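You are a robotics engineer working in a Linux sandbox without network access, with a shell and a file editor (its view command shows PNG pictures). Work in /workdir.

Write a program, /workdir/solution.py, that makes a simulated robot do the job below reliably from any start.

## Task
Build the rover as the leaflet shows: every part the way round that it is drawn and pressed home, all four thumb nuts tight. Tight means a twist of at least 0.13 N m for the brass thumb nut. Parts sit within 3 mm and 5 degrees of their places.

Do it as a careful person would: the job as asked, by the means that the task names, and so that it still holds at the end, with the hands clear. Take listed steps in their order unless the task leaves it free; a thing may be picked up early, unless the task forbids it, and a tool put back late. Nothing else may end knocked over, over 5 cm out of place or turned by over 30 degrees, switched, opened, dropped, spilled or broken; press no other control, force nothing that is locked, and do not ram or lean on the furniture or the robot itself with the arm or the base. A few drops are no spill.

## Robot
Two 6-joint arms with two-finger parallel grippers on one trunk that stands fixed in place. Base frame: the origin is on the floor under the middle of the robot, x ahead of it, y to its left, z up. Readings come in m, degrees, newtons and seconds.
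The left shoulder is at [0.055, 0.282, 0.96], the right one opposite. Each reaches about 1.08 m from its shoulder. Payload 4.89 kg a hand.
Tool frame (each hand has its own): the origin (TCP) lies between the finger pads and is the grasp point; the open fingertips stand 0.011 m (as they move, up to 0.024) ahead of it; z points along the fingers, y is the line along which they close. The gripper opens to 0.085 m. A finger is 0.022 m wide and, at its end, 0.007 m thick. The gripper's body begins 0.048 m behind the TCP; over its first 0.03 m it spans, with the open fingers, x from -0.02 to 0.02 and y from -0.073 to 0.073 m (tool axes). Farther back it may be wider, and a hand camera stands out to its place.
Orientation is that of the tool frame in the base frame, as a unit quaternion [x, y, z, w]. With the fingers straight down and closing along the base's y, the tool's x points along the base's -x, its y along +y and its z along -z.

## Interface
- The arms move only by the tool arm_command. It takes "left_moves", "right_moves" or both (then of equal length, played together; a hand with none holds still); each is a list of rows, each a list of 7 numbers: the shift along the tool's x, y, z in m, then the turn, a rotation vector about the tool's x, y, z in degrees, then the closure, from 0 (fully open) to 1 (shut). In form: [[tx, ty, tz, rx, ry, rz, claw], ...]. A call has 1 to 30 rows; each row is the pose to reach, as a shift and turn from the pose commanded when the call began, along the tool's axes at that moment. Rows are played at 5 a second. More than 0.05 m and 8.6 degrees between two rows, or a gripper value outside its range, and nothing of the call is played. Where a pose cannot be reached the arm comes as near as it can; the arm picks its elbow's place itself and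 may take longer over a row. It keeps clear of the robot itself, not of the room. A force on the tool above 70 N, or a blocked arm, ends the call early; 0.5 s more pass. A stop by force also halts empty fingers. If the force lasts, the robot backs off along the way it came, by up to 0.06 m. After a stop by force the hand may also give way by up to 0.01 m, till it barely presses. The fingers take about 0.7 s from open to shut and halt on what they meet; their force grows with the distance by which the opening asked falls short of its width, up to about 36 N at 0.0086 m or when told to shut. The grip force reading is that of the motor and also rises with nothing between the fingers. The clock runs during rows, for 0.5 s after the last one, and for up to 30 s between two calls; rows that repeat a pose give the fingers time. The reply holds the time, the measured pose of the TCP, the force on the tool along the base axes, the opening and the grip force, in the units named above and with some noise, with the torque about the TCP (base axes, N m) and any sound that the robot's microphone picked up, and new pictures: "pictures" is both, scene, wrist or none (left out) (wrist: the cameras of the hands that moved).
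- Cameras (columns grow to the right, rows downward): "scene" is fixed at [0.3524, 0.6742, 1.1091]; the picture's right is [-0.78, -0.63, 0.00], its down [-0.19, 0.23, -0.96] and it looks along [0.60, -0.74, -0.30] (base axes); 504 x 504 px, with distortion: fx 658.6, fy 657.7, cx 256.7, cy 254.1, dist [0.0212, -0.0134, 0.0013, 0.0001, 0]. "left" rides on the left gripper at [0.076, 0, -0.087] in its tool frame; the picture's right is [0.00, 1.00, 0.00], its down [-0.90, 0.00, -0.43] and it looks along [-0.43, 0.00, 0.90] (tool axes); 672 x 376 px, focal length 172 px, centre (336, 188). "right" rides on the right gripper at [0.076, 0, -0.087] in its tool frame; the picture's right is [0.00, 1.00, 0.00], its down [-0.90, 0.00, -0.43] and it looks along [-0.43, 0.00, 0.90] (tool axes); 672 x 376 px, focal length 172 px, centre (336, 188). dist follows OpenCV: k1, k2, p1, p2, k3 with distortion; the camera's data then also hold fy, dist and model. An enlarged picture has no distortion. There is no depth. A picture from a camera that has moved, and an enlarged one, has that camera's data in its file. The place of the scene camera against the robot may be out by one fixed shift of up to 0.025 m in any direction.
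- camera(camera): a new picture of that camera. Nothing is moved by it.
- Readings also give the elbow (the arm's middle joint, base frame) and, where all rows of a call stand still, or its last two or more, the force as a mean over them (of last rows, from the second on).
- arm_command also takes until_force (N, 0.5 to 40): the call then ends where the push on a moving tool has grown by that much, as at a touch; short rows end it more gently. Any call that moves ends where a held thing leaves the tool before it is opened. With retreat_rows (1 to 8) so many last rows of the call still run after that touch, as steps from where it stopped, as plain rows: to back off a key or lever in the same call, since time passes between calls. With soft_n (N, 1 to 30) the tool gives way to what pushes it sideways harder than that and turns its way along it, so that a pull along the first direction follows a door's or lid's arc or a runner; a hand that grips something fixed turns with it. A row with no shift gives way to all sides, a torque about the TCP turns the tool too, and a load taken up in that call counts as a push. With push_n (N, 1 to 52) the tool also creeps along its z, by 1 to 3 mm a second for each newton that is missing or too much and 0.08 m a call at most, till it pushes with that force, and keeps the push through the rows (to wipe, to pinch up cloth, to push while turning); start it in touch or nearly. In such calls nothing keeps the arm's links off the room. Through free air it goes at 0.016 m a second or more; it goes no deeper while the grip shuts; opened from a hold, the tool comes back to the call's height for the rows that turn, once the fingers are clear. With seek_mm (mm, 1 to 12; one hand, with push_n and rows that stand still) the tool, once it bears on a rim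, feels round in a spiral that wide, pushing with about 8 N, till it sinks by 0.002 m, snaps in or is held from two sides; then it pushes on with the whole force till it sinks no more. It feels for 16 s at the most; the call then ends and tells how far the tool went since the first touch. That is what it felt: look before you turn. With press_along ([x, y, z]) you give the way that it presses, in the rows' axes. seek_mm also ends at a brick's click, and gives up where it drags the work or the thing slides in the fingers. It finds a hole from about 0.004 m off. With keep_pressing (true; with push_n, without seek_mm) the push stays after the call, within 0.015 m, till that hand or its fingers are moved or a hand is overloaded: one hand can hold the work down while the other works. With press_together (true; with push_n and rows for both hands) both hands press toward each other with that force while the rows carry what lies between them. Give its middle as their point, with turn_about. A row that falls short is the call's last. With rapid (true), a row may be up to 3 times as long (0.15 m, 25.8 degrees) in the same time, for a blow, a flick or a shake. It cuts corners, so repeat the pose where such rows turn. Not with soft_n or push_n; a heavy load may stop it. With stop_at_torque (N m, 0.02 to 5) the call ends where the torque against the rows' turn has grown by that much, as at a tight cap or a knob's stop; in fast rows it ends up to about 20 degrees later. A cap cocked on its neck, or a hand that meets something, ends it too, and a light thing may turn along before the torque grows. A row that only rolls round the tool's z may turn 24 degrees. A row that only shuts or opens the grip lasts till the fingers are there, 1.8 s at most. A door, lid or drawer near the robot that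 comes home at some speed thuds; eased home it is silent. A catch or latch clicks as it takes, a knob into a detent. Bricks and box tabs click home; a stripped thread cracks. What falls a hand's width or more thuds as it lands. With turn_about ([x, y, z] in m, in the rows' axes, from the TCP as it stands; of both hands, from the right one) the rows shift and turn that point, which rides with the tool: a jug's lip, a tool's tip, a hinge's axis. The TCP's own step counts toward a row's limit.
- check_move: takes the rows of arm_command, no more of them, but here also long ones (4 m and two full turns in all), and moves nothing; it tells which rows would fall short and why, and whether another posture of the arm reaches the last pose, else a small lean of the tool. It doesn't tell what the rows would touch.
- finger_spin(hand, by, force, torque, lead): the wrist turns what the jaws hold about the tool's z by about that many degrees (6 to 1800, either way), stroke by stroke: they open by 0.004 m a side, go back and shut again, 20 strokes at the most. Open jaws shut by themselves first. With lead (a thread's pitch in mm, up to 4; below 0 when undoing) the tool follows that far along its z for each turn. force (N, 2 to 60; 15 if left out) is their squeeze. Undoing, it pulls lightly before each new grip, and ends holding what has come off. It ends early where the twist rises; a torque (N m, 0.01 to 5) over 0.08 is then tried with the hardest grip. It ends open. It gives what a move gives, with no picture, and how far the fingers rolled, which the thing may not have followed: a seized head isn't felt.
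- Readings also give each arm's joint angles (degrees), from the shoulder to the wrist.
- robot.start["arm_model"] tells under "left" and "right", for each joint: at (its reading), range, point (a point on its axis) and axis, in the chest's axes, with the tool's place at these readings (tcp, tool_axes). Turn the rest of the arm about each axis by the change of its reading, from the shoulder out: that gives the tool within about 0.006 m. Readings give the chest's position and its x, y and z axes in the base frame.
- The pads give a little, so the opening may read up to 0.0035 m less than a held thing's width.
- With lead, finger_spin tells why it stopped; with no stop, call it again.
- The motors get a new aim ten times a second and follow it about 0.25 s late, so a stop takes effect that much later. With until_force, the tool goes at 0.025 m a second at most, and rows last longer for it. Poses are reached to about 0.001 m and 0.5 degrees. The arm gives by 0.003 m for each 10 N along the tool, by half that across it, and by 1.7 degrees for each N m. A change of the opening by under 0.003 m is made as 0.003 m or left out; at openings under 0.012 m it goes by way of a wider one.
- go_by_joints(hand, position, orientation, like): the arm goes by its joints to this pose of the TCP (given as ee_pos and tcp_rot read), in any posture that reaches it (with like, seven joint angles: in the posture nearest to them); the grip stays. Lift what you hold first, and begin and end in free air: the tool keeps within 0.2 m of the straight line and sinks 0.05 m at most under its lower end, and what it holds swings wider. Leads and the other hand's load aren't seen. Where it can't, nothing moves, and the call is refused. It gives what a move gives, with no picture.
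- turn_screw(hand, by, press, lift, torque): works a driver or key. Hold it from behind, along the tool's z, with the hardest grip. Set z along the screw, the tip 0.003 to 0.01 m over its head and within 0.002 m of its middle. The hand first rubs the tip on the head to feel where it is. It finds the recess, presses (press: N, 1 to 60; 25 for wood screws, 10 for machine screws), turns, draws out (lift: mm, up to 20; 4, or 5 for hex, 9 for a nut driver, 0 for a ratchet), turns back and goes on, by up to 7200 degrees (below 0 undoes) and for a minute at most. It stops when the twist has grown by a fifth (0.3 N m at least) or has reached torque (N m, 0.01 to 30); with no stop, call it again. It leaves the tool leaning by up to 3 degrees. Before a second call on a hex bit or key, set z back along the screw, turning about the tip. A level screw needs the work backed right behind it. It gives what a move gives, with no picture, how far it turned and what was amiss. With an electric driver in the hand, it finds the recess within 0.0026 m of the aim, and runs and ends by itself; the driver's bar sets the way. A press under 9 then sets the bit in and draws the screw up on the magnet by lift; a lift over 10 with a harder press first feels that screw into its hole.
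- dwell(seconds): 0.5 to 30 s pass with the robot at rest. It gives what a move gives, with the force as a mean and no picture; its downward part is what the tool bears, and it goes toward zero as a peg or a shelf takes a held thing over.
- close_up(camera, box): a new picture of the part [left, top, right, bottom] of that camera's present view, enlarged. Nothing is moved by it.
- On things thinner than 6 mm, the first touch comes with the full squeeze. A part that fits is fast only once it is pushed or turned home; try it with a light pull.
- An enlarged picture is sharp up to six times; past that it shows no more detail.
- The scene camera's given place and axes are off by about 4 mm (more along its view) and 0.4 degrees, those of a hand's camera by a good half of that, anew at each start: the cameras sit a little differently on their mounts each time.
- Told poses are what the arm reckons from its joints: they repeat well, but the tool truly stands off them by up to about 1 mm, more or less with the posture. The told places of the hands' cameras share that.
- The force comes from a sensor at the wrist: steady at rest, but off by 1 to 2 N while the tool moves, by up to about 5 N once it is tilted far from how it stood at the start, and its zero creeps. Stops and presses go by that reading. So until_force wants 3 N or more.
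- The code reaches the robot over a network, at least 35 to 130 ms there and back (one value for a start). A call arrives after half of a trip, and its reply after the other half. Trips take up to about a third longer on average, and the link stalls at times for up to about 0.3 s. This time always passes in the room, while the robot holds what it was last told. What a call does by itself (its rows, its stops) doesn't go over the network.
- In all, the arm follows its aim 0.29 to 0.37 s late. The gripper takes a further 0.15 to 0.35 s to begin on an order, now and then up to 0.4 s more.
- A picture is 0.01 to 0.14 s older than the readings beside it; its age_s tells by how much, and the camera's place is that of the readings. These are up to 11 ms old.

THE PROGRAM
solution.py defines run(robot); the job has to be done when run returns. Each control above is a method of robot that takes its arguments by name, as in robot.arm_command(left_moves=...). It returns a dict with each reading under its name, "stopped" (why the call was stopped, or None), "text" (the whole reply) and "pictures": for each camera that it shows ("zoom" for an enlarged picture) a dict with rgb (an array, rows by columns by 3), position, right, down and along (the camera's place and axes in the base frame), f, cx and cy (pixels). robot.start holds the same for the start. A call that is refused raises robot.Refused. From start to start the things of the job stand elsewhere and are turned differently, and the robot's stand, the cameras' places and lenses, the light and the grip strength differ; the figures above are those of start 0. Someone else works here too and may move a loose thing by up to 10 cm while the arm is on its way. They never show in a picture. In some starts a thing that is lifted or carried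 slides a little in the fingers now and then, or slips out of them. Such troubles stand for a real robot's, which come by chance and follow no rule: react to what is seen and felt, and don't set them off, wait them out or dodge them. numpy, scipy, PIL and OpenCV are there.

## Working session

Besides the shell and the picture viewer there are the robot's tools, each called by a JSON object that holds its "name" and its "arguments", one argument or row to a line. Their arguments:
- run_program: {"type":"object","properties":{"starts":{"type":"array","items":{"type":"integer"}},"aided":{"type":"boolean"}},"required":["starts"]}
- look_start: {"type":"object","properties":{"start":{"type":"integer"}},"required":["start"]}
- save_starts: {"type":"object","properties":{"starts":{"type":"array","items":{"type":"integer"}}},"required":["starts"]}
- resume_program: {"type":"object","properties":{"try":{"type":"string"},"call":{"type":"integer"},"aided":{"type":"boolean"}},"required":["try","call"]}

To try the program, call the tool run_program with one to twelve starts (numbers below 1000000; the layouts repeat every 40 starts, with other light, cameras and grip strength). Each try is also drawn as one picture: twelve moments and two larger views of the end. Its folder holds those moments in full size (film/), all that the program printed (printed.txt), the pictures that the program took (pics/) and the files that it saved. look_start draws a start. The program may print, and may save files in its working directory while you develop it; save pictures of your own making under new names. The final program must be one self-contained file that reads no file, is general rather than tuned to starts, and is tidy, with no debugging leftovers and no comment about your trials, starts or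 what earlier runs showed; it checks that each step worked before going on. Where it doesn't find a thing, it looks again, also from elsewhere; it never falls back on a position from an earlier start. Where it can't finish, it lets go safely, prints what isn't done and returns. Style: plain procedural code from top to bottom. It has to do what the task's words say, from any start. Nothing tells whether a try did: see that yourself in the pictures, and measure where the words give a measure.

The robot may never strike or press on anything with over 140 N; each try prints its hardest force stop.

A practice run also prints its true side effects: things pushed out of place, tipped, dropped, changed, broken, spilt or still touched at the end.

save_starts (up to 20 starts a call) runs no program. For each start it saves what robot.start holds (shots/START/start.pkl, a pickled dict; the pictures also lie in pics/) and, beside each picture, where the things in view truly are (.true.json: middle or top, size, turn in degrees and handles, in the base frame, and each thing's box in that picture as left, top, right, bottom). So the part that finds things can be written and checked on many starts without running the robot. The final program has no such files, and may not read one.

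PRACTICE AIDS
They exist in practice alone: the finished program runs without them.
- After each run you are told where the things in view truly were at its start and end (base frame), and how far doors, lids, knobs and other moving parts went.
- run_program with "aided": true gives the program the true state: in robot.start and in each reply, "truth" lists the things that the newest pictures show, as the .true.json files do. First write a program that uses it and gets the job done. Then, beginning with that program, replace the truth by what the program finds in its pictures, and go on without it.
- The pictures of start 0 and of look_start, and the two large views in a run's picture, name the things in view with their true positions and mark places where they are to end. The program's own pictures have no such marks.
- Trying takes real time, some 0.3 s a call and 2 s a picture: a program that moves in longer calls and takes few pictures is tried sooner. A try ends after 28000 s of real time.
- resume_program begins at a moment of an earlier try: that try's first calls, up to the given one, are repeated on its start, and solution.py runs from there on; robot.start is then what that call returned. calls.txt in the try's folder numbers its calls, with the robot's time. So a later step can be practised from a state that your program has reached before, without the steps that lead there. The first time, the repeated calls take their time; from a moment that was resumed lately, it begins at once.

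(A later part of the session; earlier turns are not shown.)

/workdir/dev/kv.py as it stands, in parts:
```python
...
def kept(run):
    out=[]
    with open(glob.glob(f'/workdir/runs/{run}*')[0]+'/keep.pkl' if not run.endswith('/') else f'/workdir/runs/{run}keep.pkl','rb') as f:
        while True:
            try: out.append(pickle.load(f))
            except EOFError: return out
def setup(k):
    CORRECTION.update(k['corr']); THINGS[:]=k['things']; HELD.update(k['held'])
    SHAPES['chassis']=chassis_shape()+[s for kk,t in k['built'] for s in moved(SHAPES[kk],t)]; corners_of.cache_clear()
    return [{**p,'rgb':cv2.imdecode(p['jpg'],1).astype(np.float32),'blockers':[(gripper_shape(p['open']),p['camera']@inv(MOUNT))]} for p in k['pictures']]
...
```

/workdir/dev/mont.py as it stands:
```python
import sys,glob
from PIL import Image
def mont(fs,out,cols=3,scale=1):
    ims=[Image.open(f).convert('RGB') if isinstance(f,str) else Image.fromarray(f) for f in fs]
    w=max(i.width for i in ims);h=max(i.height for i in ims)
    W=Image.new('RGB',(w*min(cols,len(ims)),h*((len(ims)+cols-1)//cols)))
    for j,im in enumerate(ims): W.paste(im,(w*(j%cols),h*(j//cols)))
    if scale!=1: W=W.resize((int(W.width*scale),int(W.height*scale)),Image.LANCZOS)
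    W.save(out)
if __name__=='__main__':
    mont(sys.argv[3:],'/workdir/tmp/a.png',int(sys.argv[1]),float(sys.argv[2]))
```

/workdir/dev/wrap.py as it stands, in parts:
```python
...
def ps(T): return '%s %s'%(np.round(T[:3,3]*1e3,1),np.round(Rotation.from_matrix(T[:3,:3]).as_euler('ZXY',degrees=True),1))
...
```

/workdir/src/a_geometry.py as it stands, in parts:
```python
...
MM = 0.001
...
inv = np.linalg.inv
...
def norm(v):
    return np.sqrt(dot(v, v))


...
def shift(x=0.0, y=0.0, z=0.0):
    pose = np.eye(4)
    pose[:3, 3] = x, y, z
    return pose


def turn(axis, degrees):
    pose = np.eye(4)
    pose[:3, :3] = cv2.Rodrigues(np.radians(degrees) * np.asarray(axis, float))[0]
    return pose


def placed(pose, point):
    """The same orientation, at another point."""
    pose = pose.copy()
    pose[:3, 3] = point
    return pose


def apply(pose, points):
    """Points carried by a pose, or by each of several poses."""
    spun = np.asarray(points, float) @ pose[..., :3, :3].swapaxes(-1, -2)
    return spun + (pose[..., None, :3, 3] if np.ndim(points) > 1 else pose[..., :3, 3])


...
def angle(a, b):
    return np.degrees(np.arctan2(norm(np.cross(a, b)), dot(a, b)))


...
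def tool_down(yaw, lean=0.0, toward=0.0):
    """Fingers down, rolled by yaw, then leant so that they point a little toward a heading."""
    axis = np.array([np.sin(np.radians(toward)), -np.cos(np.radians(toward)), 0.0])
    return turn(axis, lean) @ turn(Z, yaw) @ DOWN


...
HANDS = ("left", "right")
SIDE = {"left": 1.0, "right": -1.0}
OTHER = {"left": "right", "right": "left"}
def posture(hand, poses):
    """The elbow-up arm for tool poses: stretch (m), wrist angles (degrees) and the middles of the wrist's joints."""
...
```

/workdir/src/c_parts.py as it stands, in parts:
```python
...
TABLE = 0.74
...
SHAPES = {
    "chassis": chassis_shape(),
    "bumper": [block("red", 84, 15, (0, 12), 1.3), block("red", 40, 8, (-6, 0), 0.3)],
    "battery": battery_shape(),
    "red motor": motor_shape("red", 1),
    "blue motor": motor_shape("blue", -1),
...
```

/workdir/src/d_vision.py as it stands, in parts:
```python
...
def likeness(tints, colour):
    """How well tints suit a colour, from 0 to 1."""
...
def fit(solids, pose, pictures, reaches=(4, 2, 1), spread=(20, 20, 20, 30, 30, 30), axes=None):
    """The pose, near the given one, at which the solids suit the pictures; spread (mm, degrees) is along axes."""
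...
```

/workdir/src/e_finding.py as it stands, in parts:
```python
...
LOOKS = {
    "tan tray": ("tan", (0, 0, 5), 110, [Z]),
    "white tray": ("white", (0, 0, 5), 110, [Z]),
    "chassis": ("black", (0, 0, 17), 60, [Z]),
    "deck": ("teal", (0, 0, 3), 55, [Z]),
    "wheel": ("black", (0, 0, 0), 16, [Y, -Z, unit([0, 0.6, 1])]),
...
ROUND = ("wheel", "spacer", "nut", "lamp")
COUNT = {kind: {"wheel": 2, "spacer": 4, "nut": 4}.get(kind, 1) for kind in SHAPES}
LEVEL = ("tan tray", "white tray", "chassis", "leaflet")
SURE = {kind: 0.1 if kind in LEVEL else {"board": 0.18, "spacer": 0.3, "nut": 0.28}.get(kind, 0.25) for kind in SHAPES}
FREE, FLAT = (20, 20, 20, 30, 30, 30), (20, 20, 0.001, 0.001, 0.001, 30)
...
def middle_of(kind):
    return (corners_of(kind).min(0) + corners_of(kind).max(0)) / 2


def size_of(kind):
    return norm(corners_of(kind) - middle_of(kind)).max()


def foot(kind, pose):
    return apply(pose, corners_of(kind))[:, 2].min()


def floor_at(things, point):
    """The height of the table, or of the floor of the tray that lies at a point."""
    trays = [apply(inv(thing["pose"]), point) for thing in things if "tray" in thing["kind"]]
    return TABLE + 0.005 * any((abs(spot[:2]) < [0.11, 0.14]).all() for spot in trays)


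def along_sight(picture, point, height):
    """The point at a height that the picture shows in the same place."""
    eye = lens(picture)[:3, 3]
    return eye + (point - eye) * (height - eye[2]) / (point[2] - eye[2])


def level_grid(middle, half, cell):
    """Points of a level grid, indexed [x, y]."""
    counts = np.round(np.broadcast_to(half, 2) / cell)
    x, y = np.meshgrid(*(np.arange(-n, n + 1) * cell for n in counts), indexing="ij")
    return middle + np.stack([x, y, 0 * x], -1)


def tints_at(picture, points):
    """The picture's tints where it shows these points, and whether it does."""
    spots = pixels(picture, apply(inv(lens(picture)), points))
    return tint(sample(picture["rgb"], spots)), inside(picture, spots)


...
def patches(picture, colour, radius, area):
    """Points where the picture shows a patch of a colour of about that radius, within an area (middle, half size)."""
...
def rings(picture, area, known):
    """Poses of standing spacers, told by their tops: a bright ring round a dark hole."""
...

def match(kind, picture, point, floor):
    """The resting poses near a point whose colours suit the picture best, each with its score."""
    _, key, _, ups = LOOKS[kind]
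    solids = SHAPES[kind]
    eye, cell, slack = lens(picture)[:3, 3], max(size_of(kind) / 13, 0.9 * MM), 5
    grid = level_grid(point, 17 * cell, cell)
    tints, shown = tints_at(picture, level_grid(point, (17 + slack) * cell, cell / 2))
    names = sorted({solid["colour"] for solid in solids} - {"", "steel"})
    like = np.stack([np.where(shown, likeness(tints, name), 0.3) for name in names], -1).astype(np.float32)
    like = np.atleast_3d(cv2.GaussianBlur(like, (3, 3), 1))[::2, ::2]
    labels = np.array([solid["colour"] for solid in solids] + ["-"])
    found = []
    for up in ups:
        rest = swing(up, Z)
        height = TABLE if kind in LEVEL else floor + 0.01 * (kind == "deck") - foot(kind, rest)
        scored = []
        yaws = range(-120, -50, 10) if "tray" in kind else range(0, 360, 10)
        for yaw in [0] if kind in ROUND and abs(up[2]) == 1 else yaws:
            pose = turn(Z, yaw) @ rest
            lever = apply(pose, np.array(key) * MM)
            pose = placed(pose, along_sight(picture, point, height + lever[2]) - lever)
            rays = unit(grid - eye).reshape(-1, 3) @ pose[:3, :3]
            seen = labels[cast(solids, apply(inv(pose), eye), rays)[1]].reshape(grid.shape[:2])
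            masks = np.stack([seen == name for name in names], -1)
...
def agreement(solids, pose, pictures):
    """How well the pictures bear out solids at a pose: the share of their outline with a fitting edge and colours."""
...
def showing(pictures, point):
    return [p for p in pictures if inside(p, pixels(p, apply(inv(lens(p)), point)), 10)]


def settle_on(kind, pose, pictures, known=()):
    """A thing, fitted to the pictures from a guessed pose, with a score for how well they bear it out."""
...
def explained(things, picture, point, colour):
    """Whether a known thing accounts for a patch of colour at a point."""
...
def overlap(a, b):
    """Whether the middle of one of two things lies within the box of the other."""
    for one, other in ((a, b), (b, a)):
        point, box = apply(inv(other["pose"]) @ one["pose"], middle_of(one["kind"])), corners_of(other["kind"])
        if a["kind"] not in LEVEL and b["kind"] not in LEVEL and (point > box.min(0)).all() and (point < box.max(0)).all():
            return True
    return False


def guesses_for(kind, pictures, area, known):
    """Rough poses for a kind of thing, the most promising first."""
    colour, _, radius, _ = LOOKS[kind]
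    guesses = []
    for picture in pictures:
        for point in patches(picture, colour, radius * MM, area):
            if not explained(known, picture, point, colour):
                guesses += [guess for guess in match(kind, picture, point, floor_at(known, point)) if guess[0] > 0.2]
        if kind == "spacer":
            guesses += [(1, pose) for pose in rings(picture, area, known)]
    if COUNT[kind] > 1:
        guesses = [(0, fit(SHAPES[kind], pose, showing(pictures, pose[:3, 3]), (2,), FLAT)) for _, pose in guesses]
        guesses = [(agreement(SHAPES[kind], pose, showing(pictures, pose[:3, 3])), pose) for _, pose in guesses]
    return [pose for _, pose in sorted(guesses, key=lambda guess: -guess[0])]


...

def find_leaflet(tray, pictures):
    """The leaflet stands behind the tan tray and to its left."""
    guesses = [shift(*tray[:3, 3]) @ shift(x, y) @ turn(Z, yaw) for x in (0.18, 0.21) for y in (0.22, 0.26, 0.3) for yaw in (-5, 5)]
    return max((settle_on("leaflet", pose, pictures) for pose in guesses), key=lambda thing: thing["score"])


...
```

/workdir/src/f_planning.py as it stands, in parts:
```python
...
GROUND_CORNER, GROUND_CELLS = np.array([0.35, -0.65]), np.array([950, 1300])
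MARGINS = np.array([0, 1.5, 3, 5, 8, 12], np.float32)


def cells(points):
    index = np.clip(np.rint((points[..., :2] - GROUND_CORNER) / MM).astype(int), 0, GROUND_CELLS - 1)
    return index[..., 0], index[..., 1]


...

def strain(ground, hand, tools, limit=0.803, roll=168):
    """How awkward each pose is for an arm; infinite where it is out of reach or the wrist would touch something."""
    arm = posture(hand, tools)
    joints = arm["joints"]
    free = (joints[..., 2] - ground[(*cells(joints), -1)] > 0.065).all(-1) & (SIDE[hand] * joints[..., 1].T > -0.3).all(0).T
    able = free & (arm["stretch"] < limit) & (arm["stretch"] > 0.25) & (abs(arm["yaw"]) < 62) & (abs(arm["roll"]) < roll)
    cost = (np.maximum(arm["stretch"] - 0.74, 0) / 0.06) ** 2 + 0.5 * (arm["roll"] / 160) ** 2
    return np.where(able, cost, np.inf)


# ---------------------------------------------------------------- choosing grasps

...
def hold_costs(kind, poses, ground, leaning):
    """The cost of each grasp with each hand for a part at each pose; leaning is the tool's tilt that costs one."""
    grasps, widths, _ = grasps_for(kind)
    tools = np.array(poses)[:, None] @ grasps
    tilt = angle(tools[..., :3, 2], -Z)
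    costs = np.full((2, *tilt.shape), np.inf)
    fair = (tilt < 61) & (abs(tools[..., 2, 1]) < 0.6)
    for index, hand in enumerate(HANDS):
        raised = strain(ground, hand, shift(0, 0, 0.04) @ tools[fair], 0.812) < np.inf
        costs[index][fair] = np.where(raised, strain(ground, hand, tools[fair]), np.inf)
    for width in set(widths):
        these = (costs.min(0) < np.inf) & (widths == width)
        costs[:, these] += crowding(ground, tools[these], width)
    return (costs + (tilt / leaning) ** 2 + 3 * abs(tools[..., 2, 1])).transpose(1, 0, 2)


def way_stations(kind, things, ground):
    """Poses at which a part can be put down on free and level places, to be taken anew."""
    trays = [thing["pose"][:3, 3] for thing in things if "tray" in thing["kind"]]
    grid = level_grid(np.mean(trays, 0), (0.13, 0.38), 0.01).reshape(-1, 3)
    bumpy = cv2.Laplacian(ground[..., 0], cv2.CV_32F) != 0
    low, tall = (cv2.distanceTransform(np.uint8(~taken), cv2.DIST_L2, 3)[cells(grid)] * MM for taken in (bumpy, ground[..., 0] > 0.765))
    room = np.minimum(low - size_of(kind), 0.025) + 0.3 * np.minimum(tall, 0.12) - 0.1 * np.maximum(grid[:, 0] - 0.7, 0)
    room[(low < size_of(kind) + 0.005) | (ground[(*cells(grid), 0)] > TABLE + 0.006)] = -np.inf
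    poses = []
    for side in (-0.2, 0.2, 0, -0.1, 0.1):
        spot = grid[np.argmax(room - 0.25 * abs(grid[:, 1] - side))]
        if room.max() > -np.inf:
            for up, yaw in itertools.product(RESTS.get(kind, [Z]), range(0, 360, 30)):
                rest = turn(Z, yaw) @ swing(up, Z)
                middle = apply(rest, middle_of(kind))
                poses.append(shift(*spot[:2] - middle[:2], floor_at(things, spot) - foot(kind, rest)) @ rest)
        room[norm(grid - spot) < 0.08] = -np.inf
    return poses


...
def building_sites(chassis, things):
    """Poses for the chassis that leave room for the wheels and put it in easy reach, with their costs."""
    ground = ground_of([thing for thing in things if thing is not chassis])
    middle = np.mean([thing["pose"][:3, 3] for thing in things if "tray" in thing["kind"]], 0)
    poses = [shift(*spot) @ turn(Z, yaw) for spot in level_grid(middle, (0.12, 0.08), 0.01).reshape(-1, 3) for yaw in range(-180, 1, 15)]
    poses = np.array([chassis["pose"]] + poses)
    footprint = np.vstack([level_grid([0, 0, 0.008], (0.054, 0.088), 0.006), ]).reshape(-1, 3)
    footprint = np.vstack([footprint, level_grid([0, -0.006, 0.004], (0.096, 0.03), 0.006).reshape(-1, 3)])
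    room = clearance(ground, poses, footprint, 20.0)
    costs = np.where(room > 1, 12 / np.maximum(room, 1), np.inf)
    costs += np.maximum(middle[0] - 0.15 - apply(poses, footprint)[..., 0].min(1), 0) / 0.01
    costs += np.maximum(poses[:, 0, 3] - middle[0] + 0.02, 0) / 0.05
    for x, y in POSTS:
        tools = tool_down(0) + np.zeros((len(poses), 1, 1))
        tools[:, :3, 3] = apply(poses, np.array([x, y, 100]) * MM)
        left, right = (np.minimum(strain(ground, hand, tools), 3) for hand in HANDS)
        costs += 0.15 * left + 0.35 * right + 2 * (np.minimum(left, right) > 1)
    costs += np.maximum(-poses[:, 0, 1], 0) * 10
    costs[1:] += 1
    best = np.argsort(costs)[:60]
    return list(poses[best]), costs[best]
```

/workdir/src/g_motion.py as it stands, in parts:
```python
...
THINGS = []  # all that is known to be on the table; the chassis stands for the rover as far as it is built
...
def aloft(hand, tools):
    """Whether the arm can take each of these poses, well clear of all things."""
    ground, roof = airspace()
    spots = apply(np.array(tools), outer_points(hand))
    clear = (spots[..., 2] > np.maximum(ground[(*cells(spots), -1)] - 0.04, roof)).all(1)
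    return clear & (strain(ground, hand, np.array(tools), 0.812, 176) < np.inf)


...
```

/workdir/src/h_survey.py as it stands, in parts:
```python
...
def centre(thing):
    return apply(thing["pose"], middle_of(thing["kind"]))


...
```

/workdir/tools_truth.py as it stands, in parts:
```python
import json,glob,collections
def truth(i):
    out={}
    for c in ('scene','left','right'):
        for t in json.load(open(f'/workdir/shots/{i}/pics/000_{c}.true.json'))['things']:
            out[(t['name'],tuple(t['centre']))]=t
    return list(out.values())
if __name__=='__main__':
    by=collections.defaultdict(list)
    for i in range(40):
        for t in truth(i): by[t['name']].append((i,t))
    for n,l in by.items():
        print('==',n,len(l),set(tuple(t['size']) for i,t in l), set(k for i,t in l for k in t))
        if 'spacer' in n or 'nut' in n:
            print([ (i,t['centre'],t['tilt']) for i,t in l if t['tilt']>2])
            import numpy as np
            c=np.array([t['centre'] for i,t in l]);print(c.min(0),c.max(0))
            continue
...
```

```bash
cd /workdir; ls runs; cat runs/021_start34/log.txt | cut -c1-260; cat dev/kv.py dev/p1.py dev/core.py
```

```text
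003_start3
004_start3
005_start0
005_start1
006_start0
006_start1
006_start2
006_start3
007_start10
007_start11
007_start12
007_start13
007_start14
007_start15
007_start4
007_start5
007_start6
007_start7
007_start8
007_start9
008_start16
008_start17
008_start18
008_start19
008_start20
008_start21
008_start22
008_start23
008_start24
008_start25
008_start26
008_start27
009_start28
009_start29
009_start30
009_start31
009_start32
009_start33
009_start34
009_start35
009_start36
009_start37
009_start38
009_start39
010_start34
011_start34
012_start34
013_start34
014_start34
015_start34
016_start34
017_start34
018_start34
019_start34
020_start34
021_start1
021_start34
  12 c9 calibrated left [-1.  -2.3  2. ] [ 0.  -0.1 -0. ] [648.8  40.7 740. ] [85.3  0.  -0. ] [0.57 0.59 0.58]
  23 c15 calibrated right [0.4 1.7 0.3] [-0. -0. -0.] [650.5  40.1 740. ] [85.5  0.   0. ] [0.51 0.52 0.48]
  31 c42 stock tan 43 lea 29 whi 24 cha 33 dec 36 whe 52 whe 44 red 42 blu 53 bat 49 boa 29 bum 57 sen 41 lam 44 nut 46 nut 46 nut 43 nut 43 spa 42 spa 40 spa 39 spa 37
  65 c44 === MARK stock cpu 37 real 119
  70 c48 examine chassis [650.5  40.1 740. ] [85.5  0.   0. ] -> [648.7  40.6 740. ] [85.3  0.   0. ] [0.56]
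  70 c48 site [2.03 2.03 2.03] [608.6  28.4 740. ] [-0.  0.  0.] 5.593484381385455
  75 c50 pick chassis left width 32 37.0 last look [-0.   0.1 -0.2] [-0.  0.  0.] 0.25
  77 c51    creep [-0.   0.7  0.5] [ 0.1 -0.2  0.4]
  78 c52    creep [ 0.6 -0.6  0.2] [0.1 0.2 0.1]
  80 c53    creep [-0.7  0.7 -0.2] [ 0.1 -0.2 -0.4]
  81 c54   > arm_co {'left_moves': 6, 'until_force': 6} F[0.1, -1.1, 0.0] T[0.19, 0.01, 0.01] o36.8 
  83 c55 gripped [0.2 0.3 0.3] [ 0.1  0.1 -0.1] 32.0
  87 c58 hold chassis [-0.1  0.  -0.3] [0.  0.1 0. ] 0.23
  90 c59   > arm_co {'left_moves': 10, 'until_force': 8} F[0.3, -0.9, 1.7] T[-0.08, 0.1, -0.01] o32.0 
  90 c59 put down [-0.2 -0.  -0.2] [-0.  0.  0.]
  94 c62 === MARK chassis cpu 41 real 152
 100 c66 examine battery [543.3 359.7 747.7] [90.3 -1.  -0.6] -> [542.1 359.9 744.7] [90.4  0.4 -0.2] [0.65]
 100 c66 plan left 4.9 0 tilts [0, 0] [-0.   0.  30.4] [-90.   0. 180.]
 104 c68 pick battery left width 26 31.0 last look [ 0.3  0.3 -0. ] [-0.  0.  0.] 0.76
 105 c69    creep [-0.1  0.6  0.2] [-0.1  0.1  0.2]
 106 c70    creep [-0.  -0.6  0.4] [-0.1  0.1  0.2]
 108 c71    creep [ 0.3  0.5 -0.4] [-0.1 -0.2 -0.2]
 110 c72   > arm_co {'left_moves': 6, 'until_force': 6} F[0.9, -1.2, 1.3] T[0.17, 0.1, -0.01] o31.2 
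 111 c73 gripped [-0.3 -0.2 -0. ] [ 0.3  0.1 -0.2] 26.0
 113 c75 === MARK held cpu 41 real 170
 116 c77 hold battery [ 0.9  0.1 -0.6] [0.2 0.  0.4] 0.76
 116 c78 rover [608.3  28.6 740. ] [-0.4 -0.1 -0. ] 0.65
 118 c80 hold battery [ 0.4 -0.4 -0.3] [0.  0.2 0.8] 0.75
 118 c81 rover [608.3  28.6 740.1] [-0.4 -0.   0. ] 0.65
 120 c82    creep [0.2 0.1 0.1] [-0.2 -0.1 -0.1]
 120 c82 lined up [ 0.22  0.03 11.05]
 121 c83   > arm_co {'left_moves': 4, 'until_force': 12} F[0.5, -1.1, 2.6] T[0.21, 0.1, 0.0] o26.0 
 121 c83 went in [0.02 0.31 1.05] [0.5, -1.1, 2.6]
 123 c84   > arm_co {'left_moves': 6, 'push_n': 35, 'press_along': [0.02, -0.01, 1.0]} F[-5.5, 1.9, 35.2] T[0.38, 0.38, 0.02] o26.0 
 123 c84 pressed [ 0.36  0.15 -0.05] [-5.5, 1.9, 35.2]
 127 c87 rover [608.2  28.6 740. ] [-0.4  0.   0. ] 0.64
 127 c88 seated [0.4 0.1 0.4] [-0.   1.9  0.4] 0.76
 127 c88 easiest left 0.9166667 1.051978159106557
 133 c91   > arm_co {'left_moves': 6, 'push_n': 10, 'press_along': [0.0, 0.0, 1.0]} F[-1.9, -0.1, 9.6] T[0.25, 0.08, 0.0] o0.0 
 133 c91 push 10 [ 0.6 -0.3  0.1] [ 0.1 -0.  -0.2]
 135 c92   > arm_co {'left_moves': 6, 'push_n': 20, 'press_along': [-0.0, -0.0, 1.0]} F[-4.3, 0.9, 18.7] T[0.33, 0.13, 0.01] o0.0 
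 135 c92 push 20 [ 0.7 -0.3  0.1] [ 0.1 -0.  -0.2]
 137 c93   > arm_co {'left_moves': 6, 'push_n': 30, 'press_along': [-0.0, -0.0, 1.0]} F[-6.6, 2.8, 29.1] T[0.35, 0.24, -0.01] o0.0 
 137 c93 push 30 [ 0.7 -0.4 -0. ] [ 0.1 -0.  -0.2]
 139 c94   > arm_co {'left_moves': 6, 'push_n': 40, 'press_along': [-0.0, -0.0, 1.0]} F[-7.5, 2.5, 41.5] T[0.36, 0.27, 0.04] o0.0 
 139 c94 push 40 [ 0.7 -0.4 -0. ] [ 0.1 -0.1 -0.4]
 141 c95   > arm_co {'left_moves': 6, 'push_n': 50, 'press_along': [0.0, -0.01, 1.0]} F[-9.4, 3.8, 49.9] T[0.41, 0.31, 0.03] o0.0 
 141 c95 pushed [ 0.8 -0.4 -0.1] [ 0.1 -0.2 -0.5]
 142 c97 rover [608.4  28.2 740. ] [-0.4 -0.   0. ] 0.63
 142 c98 seated [0.1 0.2 0.3] [-0.1  0.1 -0. ] 0.73
 144 c99 === MARK battery cpu 43 real 209
 150 c103 examine bumper [633.6 -87.1 750.5] [-158.9   87.4  173.9] -> [633.8 -87.5 747.1] [-159.4   87.5  174.6] [0.64 0.64]
 150 c103 plan right 18.1 None tilts [30, 60] [ 11.2 -19.3   3. ] [ 30. -90.   0.]
 170 c105 pick bumper right width 18 23.0 last look [ 0.4  0.1 -0.2] [-0.  0.  0.] 0.71
 171 c106    creep [0.5 0.2 0.7] [ 0.   0.  -0.2]
 173 c107    creep [-0.3 -0.2 -0.1] [ 0.1 -0.3  0.1]
 175 c108   > arm_co {'right_moves': 6, 'until_force': 6} F[0.1, -0.8, 2.7] T[0.04, 0.09, 0.1] o22.8 
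 176 c109 gripped [0.1 0.1 0.6] [0.  0.1 0.1] 18.4
 181 c112 hold bumper [-0.8 -0.4 -0.1] [ 0.   0.1 -0.7] 0.70
 184 c113   > arm_co {'right_moves': 10, 'until_force': 8} F[-2.3, 0.1, -1.4] T[0.07, -0.09, 0.0] o18.4 
 184 c113 put down [ 0.7 -0.3 -1.6] [-0.  0.  0.]
 188 c116 === MARK staged cpu 60 real 277
 193 c120 examine bumper [499.3  11.1 780.4] [ 90.    0.  -89.9] -> [499.3  11.8 781.2] [ 87.   -0.1 -90.3] [0.66]
 193 c120 plan left 6.4 1 tilts [60, 30] [ 1.7  0.  21. ] [-180.    0.  150.]
 198 c122 pick bumper left width 15 29 last look [ 0.3 -0.3 -0.4] [-0.  0.  0.] 0.63
 201 c123   > arm_co {'left_moves': 8, 'until_force': 6} F[-2.0, -5.0, -0.3] T[0.39, -0.21, -0.19] o28.8 
 202 c124 gripped [ 0.1 -0.   0.1] [ 0.2 -0.  -0.1] 15.2
 205 c126 === MARK held cpu 62 real 302
 208 c128 hold bumper [0.6 0.2 0.4] [0.3 0.  0.1] 0.79
 208 c129 rover [607.9  28.2 739.6] [-0.4  0.   0.1] 0.58
 210 c131 hold bumper [-0.   0.   0.1] [ 0.1 -0.1 -0.3] 0.76
 210 c132 rover [607.6  28.1 739.6] [-0.4  0.   0. ] 0.31
 210 c132 lined up [ 0.23 -0.07 10.92]
 212 c133   > arm_co {'left_moves': 4, 'until_force': 12} F[0.6, -0.4, 3.2] T[0.27, -0.11, 0.19] o15.2 
 212 c133 went in [0.52 0.67 2.42] [0.6, -0.4, 3.2]
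 212 c133 pressed [0.52 0.67 2.42] [0.6, -0.4, 3.2]
 215 c136 rover [607.6  28.6 739.4] [0.  0.1 0.1] 0.60
 215 c137 seated [0.  0.  0.9] [-0.3  0.2  0.3] 0.78
 215 c137 easiest left 1.0495491 1.2579516178695813
 221 c140   > arm_co {'left_moves': 6, 'push_n': 10, 'press_along': [0.0, -0.02, 1.0]} F[-1.5, -0.5, 10.1] T[0.42, 0.09, 0.04] o85.6 
 221 c140 push 10 [ 0.6 -0.4  1.2] [-0.   0.4 -0.1]
 223 c141   > arm_co {'left_moves': 6, 'push_n': 20, 'press_along': [0.0, -0.03, 1.0]} F[-4.3, 0.7, 20.8] T[0.61, 0.21, 0.1] o85.6 
 223 c141 push 20 [ 0.8 -0.5  0.9] [ 0.1  0.6 -0.2]
 225 c142   > arm_co {'left_moves': 6, 'push_n': 30, 'press_along': [0.0, -0.03, 1.0]} F[-6.5, 1.3, 29.5] T[0.64, 0.26, 0.09] o85.6 
 225 c142 push 30 [ 0.9 -0.7  0.8] [ 0.1  0.6 -0.2]
 227 c143   > arm_co {'left_moves': 6, 'push_n': 40, 'press_along': [0.0, -0.03, 1.0]} F[-7.5, 1.4, 40.0] T[0.53, 0.29, 0.07] o86.0 heard: snap
 227 c143 push 40 [ 0.9 -1.2  0.5] [ 0.1  0.2 -0.3]
 229 c144   > arm_co {'left_moves': 6, 'push_n': 50, 'press_along': [0.01, -0.03, 1.0]} F[-10.3, 2.7, 51.2] T[0.64, 0.38, 0.05] o86.0 
 229 c144 pushed [ 1.  -1.3  0.4] [-0.1  0.2 -0.5]
 231 c146 rover [608.4  28.6 739.8] [-0.  -0.1 -0. ] 0.54
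 231 c147 seated [ 0.   0.4 -0.1] [0.1 3.2 0.5] 0.75
 232 c148 === MARK bumper cpu 63 real 350
 237 c152 examine red motor [528.8 230.4 754.9] [90.4  0.8 77.3] -> [528.5 242.  744.7] [90.5 -0.2  0.1] [0.4  0.71]
 237 c152 plan left 4.6 0 tilts [15, 15] [-0.  27.8 32.5] [-90.   0. 165.]
 241 c154 pick red motor left width 19.0 33.0 last look [ 0.2  0.  -0.2] [-0.  0.  0.] 0.76
 243 c155   > arm_co {'left_moves': 8, 'until_force': 6} F[0.4, -1.1, -0.1] T[0.13, 0.05, 0.05] o32.8 
 245 c156 gripped [ 0.3  0.2 -0.1] [-0.1 -0.3 -0.1] 18.8
 247 c158 === MARK held cpu 64 real 368
 250 c160 hold red motor [-0.2 -0.2 -0.1] [ 0.2 -0.1 -0.7] 0.74
 250 c161 rover [608.6  29.  740.2] [-0.   0.   0.1] 0.30
 252 c163 hold red motor [ 0.5  0.5 -0. ] [ 0.1 -0.2  0.1] 0.74
 252 c164 rover [609.   29.  739.8] [-0.  -0.   0.1] 0.56
 252 c164 lined up [ 0.05 -0.02 11.19]
 254 c165   > arm_co {'left_moves': 4, 'until_force': 12} F[0.3, 0.1, 3.1] T[-0.06, 0.06, -0.02] o18.8 
 254 c165 went in [0.15 0.19 0.96] [0.3, 0.1, 3.1]
 256 c166   > arm_co {'left_moves': 6, 'push_n': 35, 'press_along': [0.25, -0.0, 0.97]} F[-5.1, 1.2, 34.0] T[-0.18, 0.43, -0.02] o18.8 heard: snap
 256 c166 pressed [ 0.75  0.01 -0.38] [-5.1, 1.2, 34.0]
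 260 c169 rover [608.9  29.2 739.9] [ 0.  -0.   0.1] 0.57
 260 c170 seated [0.1 0.  0.3] [-0.  -0.3  0.2] 0.78
 260 c171 rover [608.9  29.2 739.9] [ 0.  -0.   0.1] 0.58
 260 c172 seated [0.1 0.  0.2] [-0.  -0.4  0.1] 0.78
 261 c173 === MARK red motor cpu 65 real 398
 267 c177 examine blue motor [ 593.6 -158.5  746.8] [82.   0.   0.5] -> [ 593.5 -159.3  744.9] [82.4 -0.5 -0. ] [0.65]
 267 c177 plan left 4.1 0 tilts [15, 15] [ 0.   0.2 32.5] [ -90.    0. -165.]
 271 c179 pick blue motor left width 19.0 33.0 last look [-1.6  0.7  0.3] [-0.  0.  0.] 0.71
 274 c180   > arm_co {'left_moves': 8, 'until_force': 6} F[0.8, -0.9, 0.8] T[0.13, 0.06, -0.03] o32.4 
 275 c181 gripped [ 0.7 -0.1  0.2] [ 0.1  0.2 -0. ] 18.8
 278 c183 === MARK held cpu 66 real 419
 280 c184   > arm_co {'left_moves': 10, 'rapid': True} F[-0.5, -2.2, 0.3] T[0.28, -0.09, -0.02] o0.0 stopped in row 10 (left hand): the held thing left the tool; the commanded pose is now the measured one
 280 c184 Traceback (most recent call last):
  File "solution.py", line 1754, in run
    else: real_run(Spy(robot))
          ~~~~~~~~^^^^^^^^^^^^
  File "solution.py", line 1705, in run
    add_to_rover(kind, build(kind, free, depth))
                       ~~~~~^^^^^^^^^^^^^^^^^^^
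  File "solution.py", line 1681, in build
    fit_part(move["hand"], inv(rover()["pose"]) @ move["to"], seats[index], depth)
    ~~~~~~~~^^^^^^^^^^^^^^^^^^^^^^^^^^^^^^^^^^^^^^^^^^^^^^^^^^^^^^^^^^^^^^^^^^^^^^
  File "solution.py", line 1632, in fit_part
    way = slide_in(hand, goal, seat, depth)
  File "solution.py", line 1518, in slide_in
    bring_to(hand, goal, seat, gap)
    ~~~~~~~~^^^^^^^^^^^^^^^^^^^^^^^
  File "solution.py", line 1499, in bring_to
    travel(**{hand: shift(0, 0, max(0.015, top + 0.012 - foot(HELD[hand]["kind"], low @ HELD[hand]["pose"]))) @ low})
    ~~~~~~^^^^^^^^^^^^^^^^^^^^^^^^^^^^^^^^^^^^^^^^^^^^^^^^^^^^^^^^^^^^^^^^^^^^^^^^^^^^^^^^^^^^^^^^^^^^^^^^^^^^^^^^^^^
  File "solution.py", line 1180, in travel
    raise Trouble("the arm did not get there")
<run_path>.Trouble: the arm did not get there

 280 c184 END cpu 66 real 424
from core import *
def kept(run):
    out=[]
    with open(glob.glob(f'/workdir/runs/{run}*')[0]+'/keep.pkl' if not run.endswith('/') else f'/workdir/runs/{run}keep.pkl','rb') as f:
        while True:
            try: out.append(pickle.load(f))
            except EOFError: return out
def setup(k):
    CORRECTION.update(k['corr']); THINGS[:]=k['things']; HELD.update(k['held'])
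    SHAPES['chassis']=chassis_shape()+[s for kk,t in k['built'] for s in moved(SHAPES[kk],t)]; corners_of.cache_clear()
    return [{**p,'rgb':cv2.imdecode(p['jpg'],1).astype(np.float32),'blockers':[(gripper_shape(p['open']),p['camera']@inv(MOUNT))]} for p in k['pictures']]
def show(ks,cols=3,scale=0.66,edges=True):
    ims=[]
    for k in ks:
        for p in setup(k):
            im=draw(p,[(SHAPES[k['kind']],k['pose'])] if edges and k['pose'] is not None else []).copy(); cv2.putText(im,'%s %s c%d'%(k['tag'],k['kind'],k['call']),(5,20),0,0.7,(255,0,255),2); ims.append(im)
    mont(ims,'/workdir/tmp/a.png',cols,scale)
if __name__=='__main__':
    K=kept(sys.argv[1]+'/'); a,b=int(sys.argv[2]),int(sys.argv[3]); tags=sys.argv[4].split(',') if len(sys.argv)>4 else None
    show([k for k in K if a<=k['call']<=b and (not tags or k['tag'] in tags)])
from core import *
import core
BASE=list(SHAPES['chassis'])
def sim(i,say=True):
    SHAPES['chassis']=list(BASE); corners_of.cache_clear()
    W=pickle.load(open(f'../tmp/w{i}.pkl','rb'))['things']; ch=[t for t in W if t['kind']=='chassis'][0]; t0=time.time()
    for t in W:
        if t['kind'] not in LEVEL and t['kind']!='deck':
            f=floor_at(W,t['pose'][:3,3]); d=f-foot(t['kind'],t['pose'])
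            if abs(d)<.004 or d>0: t['pose']=shift(0,0,d)@t['pose']
    G,c=building_sites(ch,W); m=next_move(ch,G,W,c); s='%d: site %.1f '%(i,c[0])
    if m is None: s+='CHASSIS STUCK'
    else:
        s+='%s%.1f %s y%.0f'%(m['hand'][0],m['cost'],np.round(m['to'][:2,3]*1e3),heading(m['to'][:,1])); ch['pose']=m['to']
    for kind,seats,_ in STEPS:
        seats=list(seats); s+=' |'+kind[:3]
        for t in [t for t in W if t['kind']==kind]:
            for k in range(5):
                goals=[(j,p) for j,st in enumerate(seats) for p in twins(kind,ch['pose']@st)]
                m=next_move(t,[p for j,p in goals],W)
                if m is None: s+=' NONE'; j=0; break
                tl=lambda P:angle((P@m['grasp'])[:3,2],-Z)
                s+=' %s%.0f'%(m['hand'][0].upper(),m['cost'])+('(%.0f/%.0f)'%(tl(m['from']),tl(m['to'])) if max(tl(m['from']),tl(m['to']))>12 else '')+('' if m['goal'] is not None else '>')
                t['pose']=m['to']
                if m['goal'] is not None: j=goals[m['goal']][0]; break
            else: s+=' LOOP'; j=0
            W[:]=[x for x in W if x is not t]; SHAPES['chassis']+=moved(SHAPES[kind],seats.pop(j)); corners_of.cache_clear()
    print(s,'%.0fs'%(time.time()-t0),flush=True)
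if __name__=='__main__':
    t0=time.time(); print({k:len(grasps_for(k)[0]) for k in GRIPS},time.time()-t0,[len(p) for p in gripper_points(20,2.5)])
    for i in sys.argv[1:]: sim(int(i))
import sys,glob,pickle,time,json,os
os.environ.setdefault('OMP_NUM_THREADS','1');os.environ.setdefault('OPENBLAS_NUM_THREADS','1')
sys.path.insert(0,'/workdir'); sys.path.insert(0,'/workdir/dev')
for _f in sorted(glob.glob('/workdir/src/*.py')): exec(compile(open(_f).read(),_f,'exec'))
cv2.setNumThreads(1)
from mont import mont
from data import load
from tools_truth import truth
np.set_printoptions(suppress=True,precision=2,linewidth=160)
def at(x,y,z,yaw=0,rx=0,ry=0): return shift(x,y,z)@turn(Z,yaw)@turn(X,rx)@turn(Y,ry)
def conv(p,hand=None,opening=85):
    T=np.eye(4); T[:3,0]=p['right'];T[:3,1]=p['down'];T[:3,2]=p['along'];T[:3,3]=p['position']
    u,s,vt=np.linalg.svd(T[:3,:3]); T[:3,:3]=u@vt
    op=int(round(p['opening']*1e3)) if 'opening' in p else opening
    return dict(camera=T,hand=hand or p['hand'],f=p['f'],centre=np.array([p['cx'],p['cy']]),rgb=cv2.GaussianBlur(p['rgb'].astype(np.float32),(0,0),0.7),blockers=[(gripper_shape(op),T@inv(MOUNT))])
def draw(p,items,k=1.0,crop=None,gain=1.0):
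    sp=[edges_in(p,s,T,3/k)['spots'] for s,T in items]; im=np.clip(p['rgb']*gain,0,255).astype(np.uint8); lo=np.zeros(2)
    if crop is not None and len(sp[0]):
        lo=np.maximum(sp[0].min(0)-crop,0).astype(int); hi=(sp[0].max(0)+crop).astype(int); im=im[lo[1]:hi[1],lo[0]:hi[0]]
    im=cv2.resize(im,None,fx=k,fy=k,interpolation=cv2.INTER_CUBIC)
    for uv in sp:
      for u,v in ((uv-lo)*k).astype(int):
        if 0<=v<im.shape[0] and 0<=u<im.shape[1]: im[v,u]=(0,255,0)
    return im
def ps(T): return '%s %s'%(np.round(T[:3,3]*1e3,1),np.round(Rotation.from_matrix(T[:3,:3]).as_euler('ZXY',degrees=True),2))
import warnings; warnings.filterwarnings('ignore',message='Gimbal')
def tiles(i):
    run=[r for r in sorted(glob.glob(f'/workdir/runs/*_start{i}')) if 6<=int(r.split('/')[-1][:3])<=9][0]
    ps=[load(f) for f in sorted(glob.glob(run+'/pics/*zoom.png'))]
    hands=['right','left']+[('right','left')[(k//4)%2] for k in range(24)]
    return [conv(p,h) for p,h in zip(ps,hands)]
def tposes(i):
    out=[]
    for t in truth(i):
        n=t['name']; c=np.array(t['centre']); y=t['yaw']
        for key,kind,dz in (('chassis','chassis',26.5),('battery','battery',8.5),('deck','deck',7),('red-ended','red motor',11),('blue-ended','blue motor',11),('spacer','spacer',0),('nut','nut',5.5),('bumper','bumper',3),('wheel','wheel',0)):
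            if key in n: out.append((kind,at(*c,y+180)@shift(0,0,-dz*MM),t['tilt']))
    return out
def stations(i):
    f=f'/workdir/tmp/st{i}.pkl'
    run=[r for r in sorted(glob.glob(f'/workdir/runs/*_start{i}')) if 6<=int(r.split('/')[-1][:3])<=9][0]
    ps=[load(f) for f in sorted(glob.glob(run+'/pics/*zoom.png'))]
    out=[conv(ps[0],'right'),conv(ps[1],'left')]
    for k in range(6):
        ts=sorted(ps[2+4*k:6+4*k],key=lambda t:(-round(t['cy']),-round(t['cx'])))
        a,b,c,d=[t['rgb'].astype(np.float32) for t in ts]
        def join(a,b,ax):
            g=np.sqrt(np.median((a.take(-1,ax)+1)/(b.take(0,ax)+1))); return np.concatenate([a/g,b*g],ax)
        out.append(conv({**ts[0],'rgb':join(join(a,b,1),join(c,d,1),0)},('right','left')[k%2]))
    for p in out[:2]:
        g=balance(p)
        for q in out:
            if q['hand']==p['hand']: q['rgb']=balanced(q['rgb'],g)
    return out
```

View /workdir/start0/pics/000_scene.png

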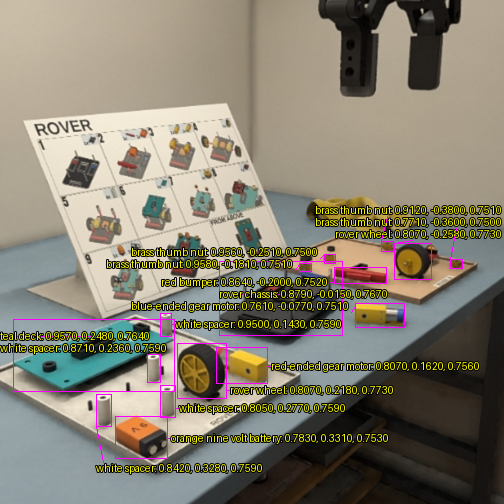

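```bash
cd /workdir; python - <<'E'
import re
p='src/f_planning.py'; s=open(p).read()
s=s.replace('''MARGINS = np.array([0, 1.5, 3, 5, 8, 12], np.float32)
''','''MARGINS = np.array([0, 1.5, 3, 5, 8, 12], np.float32)
PARKING = {hand: placed(tool_down(0), [0.36, 0.36 * SIDE[hand], 1.1]) for hand in HANDS}
BENCH = {"middle": np.array([0.75, 0, TABLE]), "half width": 1.0}  # narrowed once the trays are found
CHANCE = np.random.default_rng(0)
''')
a=s.index('def strain('); b=s.index('# ---------------------------------------------------------------- choosing grasps')
s=s[:a]+'''def strain(ground, hand, tools, slack=0.0):
    """How awkward each pose is for an arm; infinite where it is out of reach or the wrist would touch something."""
    arm = posture(hand, tools)
    joints = arm["joints"]
    aside = SIDE[hand] * (joints[..., 1] - BENCH["middle"][1])
    free = joints[..., 2] - ground[(*cells(joints), -1)] > 0.065 - 0.005 * slack
    free &= (aside > -0.3 - 0.05 * slack) & (aside < BENCH["half width"] + 0.015 * slack)
    free &= norm((joints - PARKING[OTHER[hand]][:3, 3])[..., :2]) > 0.25 - 0.04 * slack
    able = (arm["stretch"] < 0.803 + 0.009 * slack) & (arm["stretch"] > 0.25)
    able &= (abs(arm["yaw"]) < 62 + 4 * slack) & (abs(arm["roll"]) < 168 + 8 * slack)
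    cost = (np.maximum(arm["stretch"] - 0.74, 0) / 0.06) ** 2 + 0.5 * (arm["roll"] / 160) ** 2 + np.maximum(-aside[..., 0], 0) / 0.25
    return np.where(able & free.all(-1), cost, np.inf)


'''+s[b:]
s=s.replace("strain(ground, hand, shift(0, 0, 0.04) @ tools[fair], 0.812)","strain(ground, hand, shift(0, 0, 0.04) @ tools[fair], 0.8)")
s=s.replace('''    trays = [thing["pose"][:3, 3] for thing in things if "tray" in thing["kind"]]
    grid = level_grid(np.mean(trays, 0), (0.13, 0.38), 0.01).reshape(-1, 3)''','''    grid = level_grid(BENCH["middle"], (0.13, 0.38), 0.01).reshape(-1, 3)''')
s=s.replace('''    middle = np.mean([thing["pose"][:3, 3] for thing in things if "tray" in thing["kind"]], 0)
''','''    middle = BENCH["middle"]
''')
s=s.replace('''np.vstack([level_grid([0, 0, 0.008], (0.054, 0.088), 0.006), ]).reshape(-1, 3)''','''level_grid([0, 0, 0.008], (0.054, 0.088), 0.006).reshape(-1, 3)''')
open(p,'w').write(s)
p='src/g_motion.py'; s=open(p).read()
s=re.sub(r'PARKING = .*\n','',s)
s=s.replace("np.array(tools), 0.812, 176)","np.array(tools), 1.0)")
open(p,'w').write(s)
p='dev/p1.py'; s=open(p).read()
s=s.replace("t0=time.time()\n    for t in W:","t0=time.time()\n    BENCH.update({'middle':np.mean([t['pose'][:3,3] for t in W if 'tray' in t['kind']],0),'half width':0.6})\n    for t in W:")
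open(p,'w').write(s)
E
cd dev; (python p1.py $(seq 0 2 38) > ../tmp/p_even.txt 2>&1 &) ; (python p1.py $(seq 1 2 39) > ../tmp/p_odd.txt 2>&1 &); sleep 120; cat ../tmp/p_even.txt ../tmp/p_odd.txt
```

```text
{'chassis': 4, 'bumper': 2848, 'battery': 2134, 'red motor': 2880, 'wheel': 720, 'spacer': 2140, 'deck': 50, 'nut': 720, 'board': 1258, 'lamp': 716, 'sensor': 830, 'blue motor': 2880} 3.401866912841797 [544, 1167]
0: site 6.9 r12.3 [865.  19.] y30 |bat L4 |bum R20(31/60)> L8(60/30) |red L5(14/15) |blu L4 |whe L3 R4(1/15) |spa L2 L3(15/15) L3(15/15) L4(15/15) |dec L5(14/15) |nut R3(14/15) R4(16/15) R4(15/15) R5(11/15) |boa R6 |sen R6(58/30) |lam R9(50/45) 53s
{'chassis': 4, 'bumper': 2848, 'battery': 2134, 'red motor': 2880, 'wheel': 720, 'spacer': 2140, 'deck': 50, 'nut': 720, 'board': 1258, 'lamp': 716, 'sensor': 830, 'blue motor': 2880} 4.064194917678833 [544, 1167]
1: site 4.3 l8.3 [784.  81.] y60 |bat L4 |bum R27> L18(30/60)> L6(60/30) |red L4 |blu R7(31/30) |whe L3 R4(15/15) |spa L2 L3 L3 |dec L3 |nut R4(13/15) R3 R3(21/15) R4(15/15) |boa R3 |sen R15(13/15)> L6(60/30) |lam R15> R6(60/30) 70s
```

```bash
cd /workdir; python - <<'E'
import re
def sub(p, a, b, new):
    s=open(p).read(); i=s.index(a); j=s.index(b,i) if b else len(s); open(p,'w').write(s[:i]+new+s[j:])
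def rep(p, a, b):
    s=open(p).read(); assert a in s,a; open(p,'w').write(s.replace(a,b))

# ---- finding: tumbled parts
p='src/e_finding.py'
rep(p,'''def match(kind, picture, point, floor):
    """The resting poses near a point whose colours suit the picture best, each with its score."""
    _, key, _, ups = LOOKS[kind]
''','''def stereo(kind, picture, point, pictures):
    """The point on a picture's line of sight at which all pictures show a kind's colour best."""
    colour, _, radius, _ = LOOKS[kind]
    points = np.array([along_sight(picture, point, TABLE + height) for height in np.arange(0.005, 0.09, 0.002)])
    patch = level_grid(np.zeros(3), radius * MM, radius * MM / 3).reshape(-1, 3)
    return points[sum(likeness(tints_at(other, points[:, None] + patch)[0], colour).mean(1) for other in pictures).argmax()]


def all_ways_up(kind):
    heights, around = np.linspace(-1, 1, 50), 2.4 * np.arange(50)
    ups = np.stack([np.sqrt(1 - heights**2) * np.cos(around), np.sqrt(1 - heights**2) * np.sin(around), heights], 1)
    return [turn(X, tilt)[2, :3] for tilt in range(0, 181, 15)] if kind in ROUND else ups


def match(kind, picture, point, floor=None):
    """The poses near a point whose colours suit the picture best, each with its score; on a floor, or else any way up."""
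    key, ups = LOOKS[kind][1], LOOKS[kind][3] if floor else all_ways_up(kind)
''')
rep(p,'''        height = TABLE if kind in LEVEL else floor + 0.01 * (kind == "deck") - foot(kind, rest)
''','''        height = point[2] - apply(rest, key)[2] * MM
        if floor:
            height = TABLE if kind in LEVEL else floor + 0.01 * (kind == "deck") - foot(kind, rest)
''')
rep(p,'''        if a["kind"] not in LEVEL and b["kind"] not in LEVEL and (point > box.min(0)).all() and (point < box.max(0)).all():''',
'''        if not {a["kind"], b["kind"]} & {"deck", *LEVEL} and (point > box.min(0)).all() and (point < box.max(0)).all():''')
sub(p,'def guesses_for(','def find_leaflet','''def guesses_for(kind, pictures, area, known, tumbled):
    """Rough poses for a kind of thing, the most promising first."""
    colour, _, radius, _ = LOOKS[kind]
    guesses = []
    for picture in pictures:
        for point in patches(picture, colour, radius * MM, area):
            if explained(known, picture, point, colour):
                continue
            place = (stereo(kind, picture, point, pictures), None) if tumbled else (point, floor_at(known, point))
            guesses += [guess for guess in match(kind, picture, *place) if guess[0] > 0.2]
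        if kind == "spacer":
            guesses += [(1, pose) for pose in rings(picture, area, known)]
    if COUNT[kind] > 1 or tumbled:
        reach, spread = ((5, 3), FREE) if tumbled else ((2,), FLAT)
        guesses = sorted(guesses, key=lambda guess: -guess[0])[: 60 if tumbled else None]
        guesses = [(0, fit(SHAPES[kind], pose, showing(pictures, pose[:3, 3]), reach, spread)) for _, pose in guesses]
        guesses = [(agreement(SHAPES[kind], pose, showing(pictures, pose[:3, 3])), pose) for _, pose in guesses]
    return [pose for _, pose in sorted(guesses, key=lambda guess: -guess[0])]


def discover(kind, pictures, area, known, wanted, tumbled=False):
    """Up to so many things of a kind that the pictures show within an area, apart from the known things."""
    tried = []
    for pose in guesses_for(kind, pictures, area, known, tumbled):
        alike = (norm((pose - old)[:3, 3]) < 0.3 * size_of(kind) and angle(pose[2, :3], old[2, :3]) < 10 for old in tried)
        if len(tried) < 6 + 5 * wanted and not any(alike):
            tried.append(pose)
    found = [settle_on(kind, pose, pictures, known) for pose in tried]
    chosen = []
    for thing in sorted(found, key=lambda thing: -thing["score"]):
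        if len(chosen) < wanted and thing["score"] > SURE[kind] and not any(overlap(thing, other) for other in known + chosen):
            chosen.append(thing)
    return chosen


''')
E
cat > dev/tb.py <<'E'
from kv import *
for run in sys.argv[1:]:
  for k in kept(run+'/'):
    if k['tag']=='examine' and k['kind']!='chassis':
        P=setup(k); kind=k['kind']; pt=apply(k['pose'],middle_of(kind)); t0=time.time()
        known=[t for t in THINGS if not (t['kind']==kind and norm(centre(t)-pt)<.02)]
        f=discover(kind,P,(pt+[.01,.01,.02],0.06),known,1,True)
        print(kind,k['call'],'%.2f'%agreement(SHAPES[kind],k['pose'],P),[(ps(inv(k['pose'])@t['pose']),round(t['score'],2)) for t in f],'%.0fs'%(time.time()-t0),flush=True)
E
cd dev; python tb.py 021_start34 021_start1; cat ../tmp/p_even.txt ../tmp/p_odd.txt | grep -v "^{"
```

```text
battery 66 0.65 [('[ 0.  0. 17.] [  -0.02   -0.14 -179.99]', np.float64(0.66))] 7s
bumper 103 0.63 [('[ 0. -0. -0.] [179.97   0.09   0.01]', np.float64(0.64))] 6s
bumper 120 0.67 [('[-0.   0.1 -0. ] [-179.96   -1.2     0.05]', np.float64(0.65))] 7s
red motor 152 0.71 [('[-0. -0.  0.] [-0.02 -0.05  0.07]', np.float64(0.71))] 11s
blue motor 177 0.65 [('[ 0.  0. -0.] [ 0.   -0.01 -0.02]', np.float64(0.65))] 18s
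battery 66 0.60 [('[ 0.  0. 17.] [   0.03   -0.2  -179.83]', np.float64(0.6))] 9s
bumper 100 0.60 [('[-0.  -0.4  0.2] [-179.89    2.76   -0.11]', np.float64(0.63))] 6s
0: site 6.9 r12.3 [865.  19.] y30 |bat L4 |bum R20(31/60)> L8(60/30) |red L5(14/15) |blu L4 |whe L3 R4(1/15) |spa L2 L3(15/15) L3(15/15) L4(15/15) |dec L5(14/15) |nut R3(14/15) R4(16/15) R4(15/15) R5(11/15) |boa R6 |sen R6(58/30) |lam R9(50/45) 53s
2: site 3.5 l7.0 [784.  85.] y0 |bat L4 |bum R6(28/30) |red L4 |blu R5 |whe L3 R3 |spa L3 L3(15/15) L2 L3 |dec L2 |nut R3(15/15) R3 R3 R15(24/60)> L3 |boa R2 |sen R7(43/45) |lam R8(34/60) 73s
4: site 2.8 r7.3 [798. -79.] y-90 |bat L6 |bum R3(13/0) |red L4 |blu R4 |whe L3 R3 |spa L3 L3(15/15) L3(15/15) L3(14/15) |dec L4 |nut R2 R4(14/15) R3 R4(12/15) |boa R2 |sen L7(47/45) |lam R9(35/60) 68s
6: site 2.5 r7.3 [783. -61.] y-90 |bat L4 |bum R3 |red L4 |blu R4 |whe L3 R3 |spa L3 L3 L4(15/15) L3(15/15) |dec L3 |nut R4(17/15) R3 R3 R5(13/15) |boa R3(14/15) |sen R7(59/30) |lam R8(50/45) 73s
1: site 4.3 l8.3 [784.  81.] y60 |bat L4 |bum R27> L18(30/60)> L6(60/30) |red L4 |blu R7(31/30) |whe L3 R4(15/15) |spa L2 L3 L3 |dec L3 |nut R4(13/15) R3 R3(21/15) R4(15/15) |boa R3 |sen R15(13/15)> L6(60/30) |lam R15> R6(60/30) 70s
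3: site 3.0 r6.9 [773.  32.] y90 |bat L6 |bum R3 |red L4 |blu R4 |whe L3 R4(15/15) |spa L3 L2 L3(15/15) L4(16/15) |dec L3 |nut R2 R3 R2 R4(12/15) |boa R3 |sen NONE |lam NONE 70s
5: site 2.4 r6.4 [779. -25.] y0 |bat L6 |bum R3 |red L4 |blu R4 |whe L3 R3 |spa L2 L3 L3(15/15) L3(15/15) |dec L3 |nut R3 R2 R4(16/15) R4(14/15) |boa R3 |sen NONE |lam R8(49/45) 64s
7: site 4.2 l8.4 [826.  61.] y0 |bat L4 |bum R19(45/45)> L7(60/30) |red L4 |blu R15> L4(15/15) |whe L3 R3 |spa L2 L5(29/30) L3 L5(29/30) |dec L4 |nut R13> R2 R3 R3(11/15) L3 |boa R3(16/15) |sen NONE |lam R16(16/0)> R6(60/30) 86s
```

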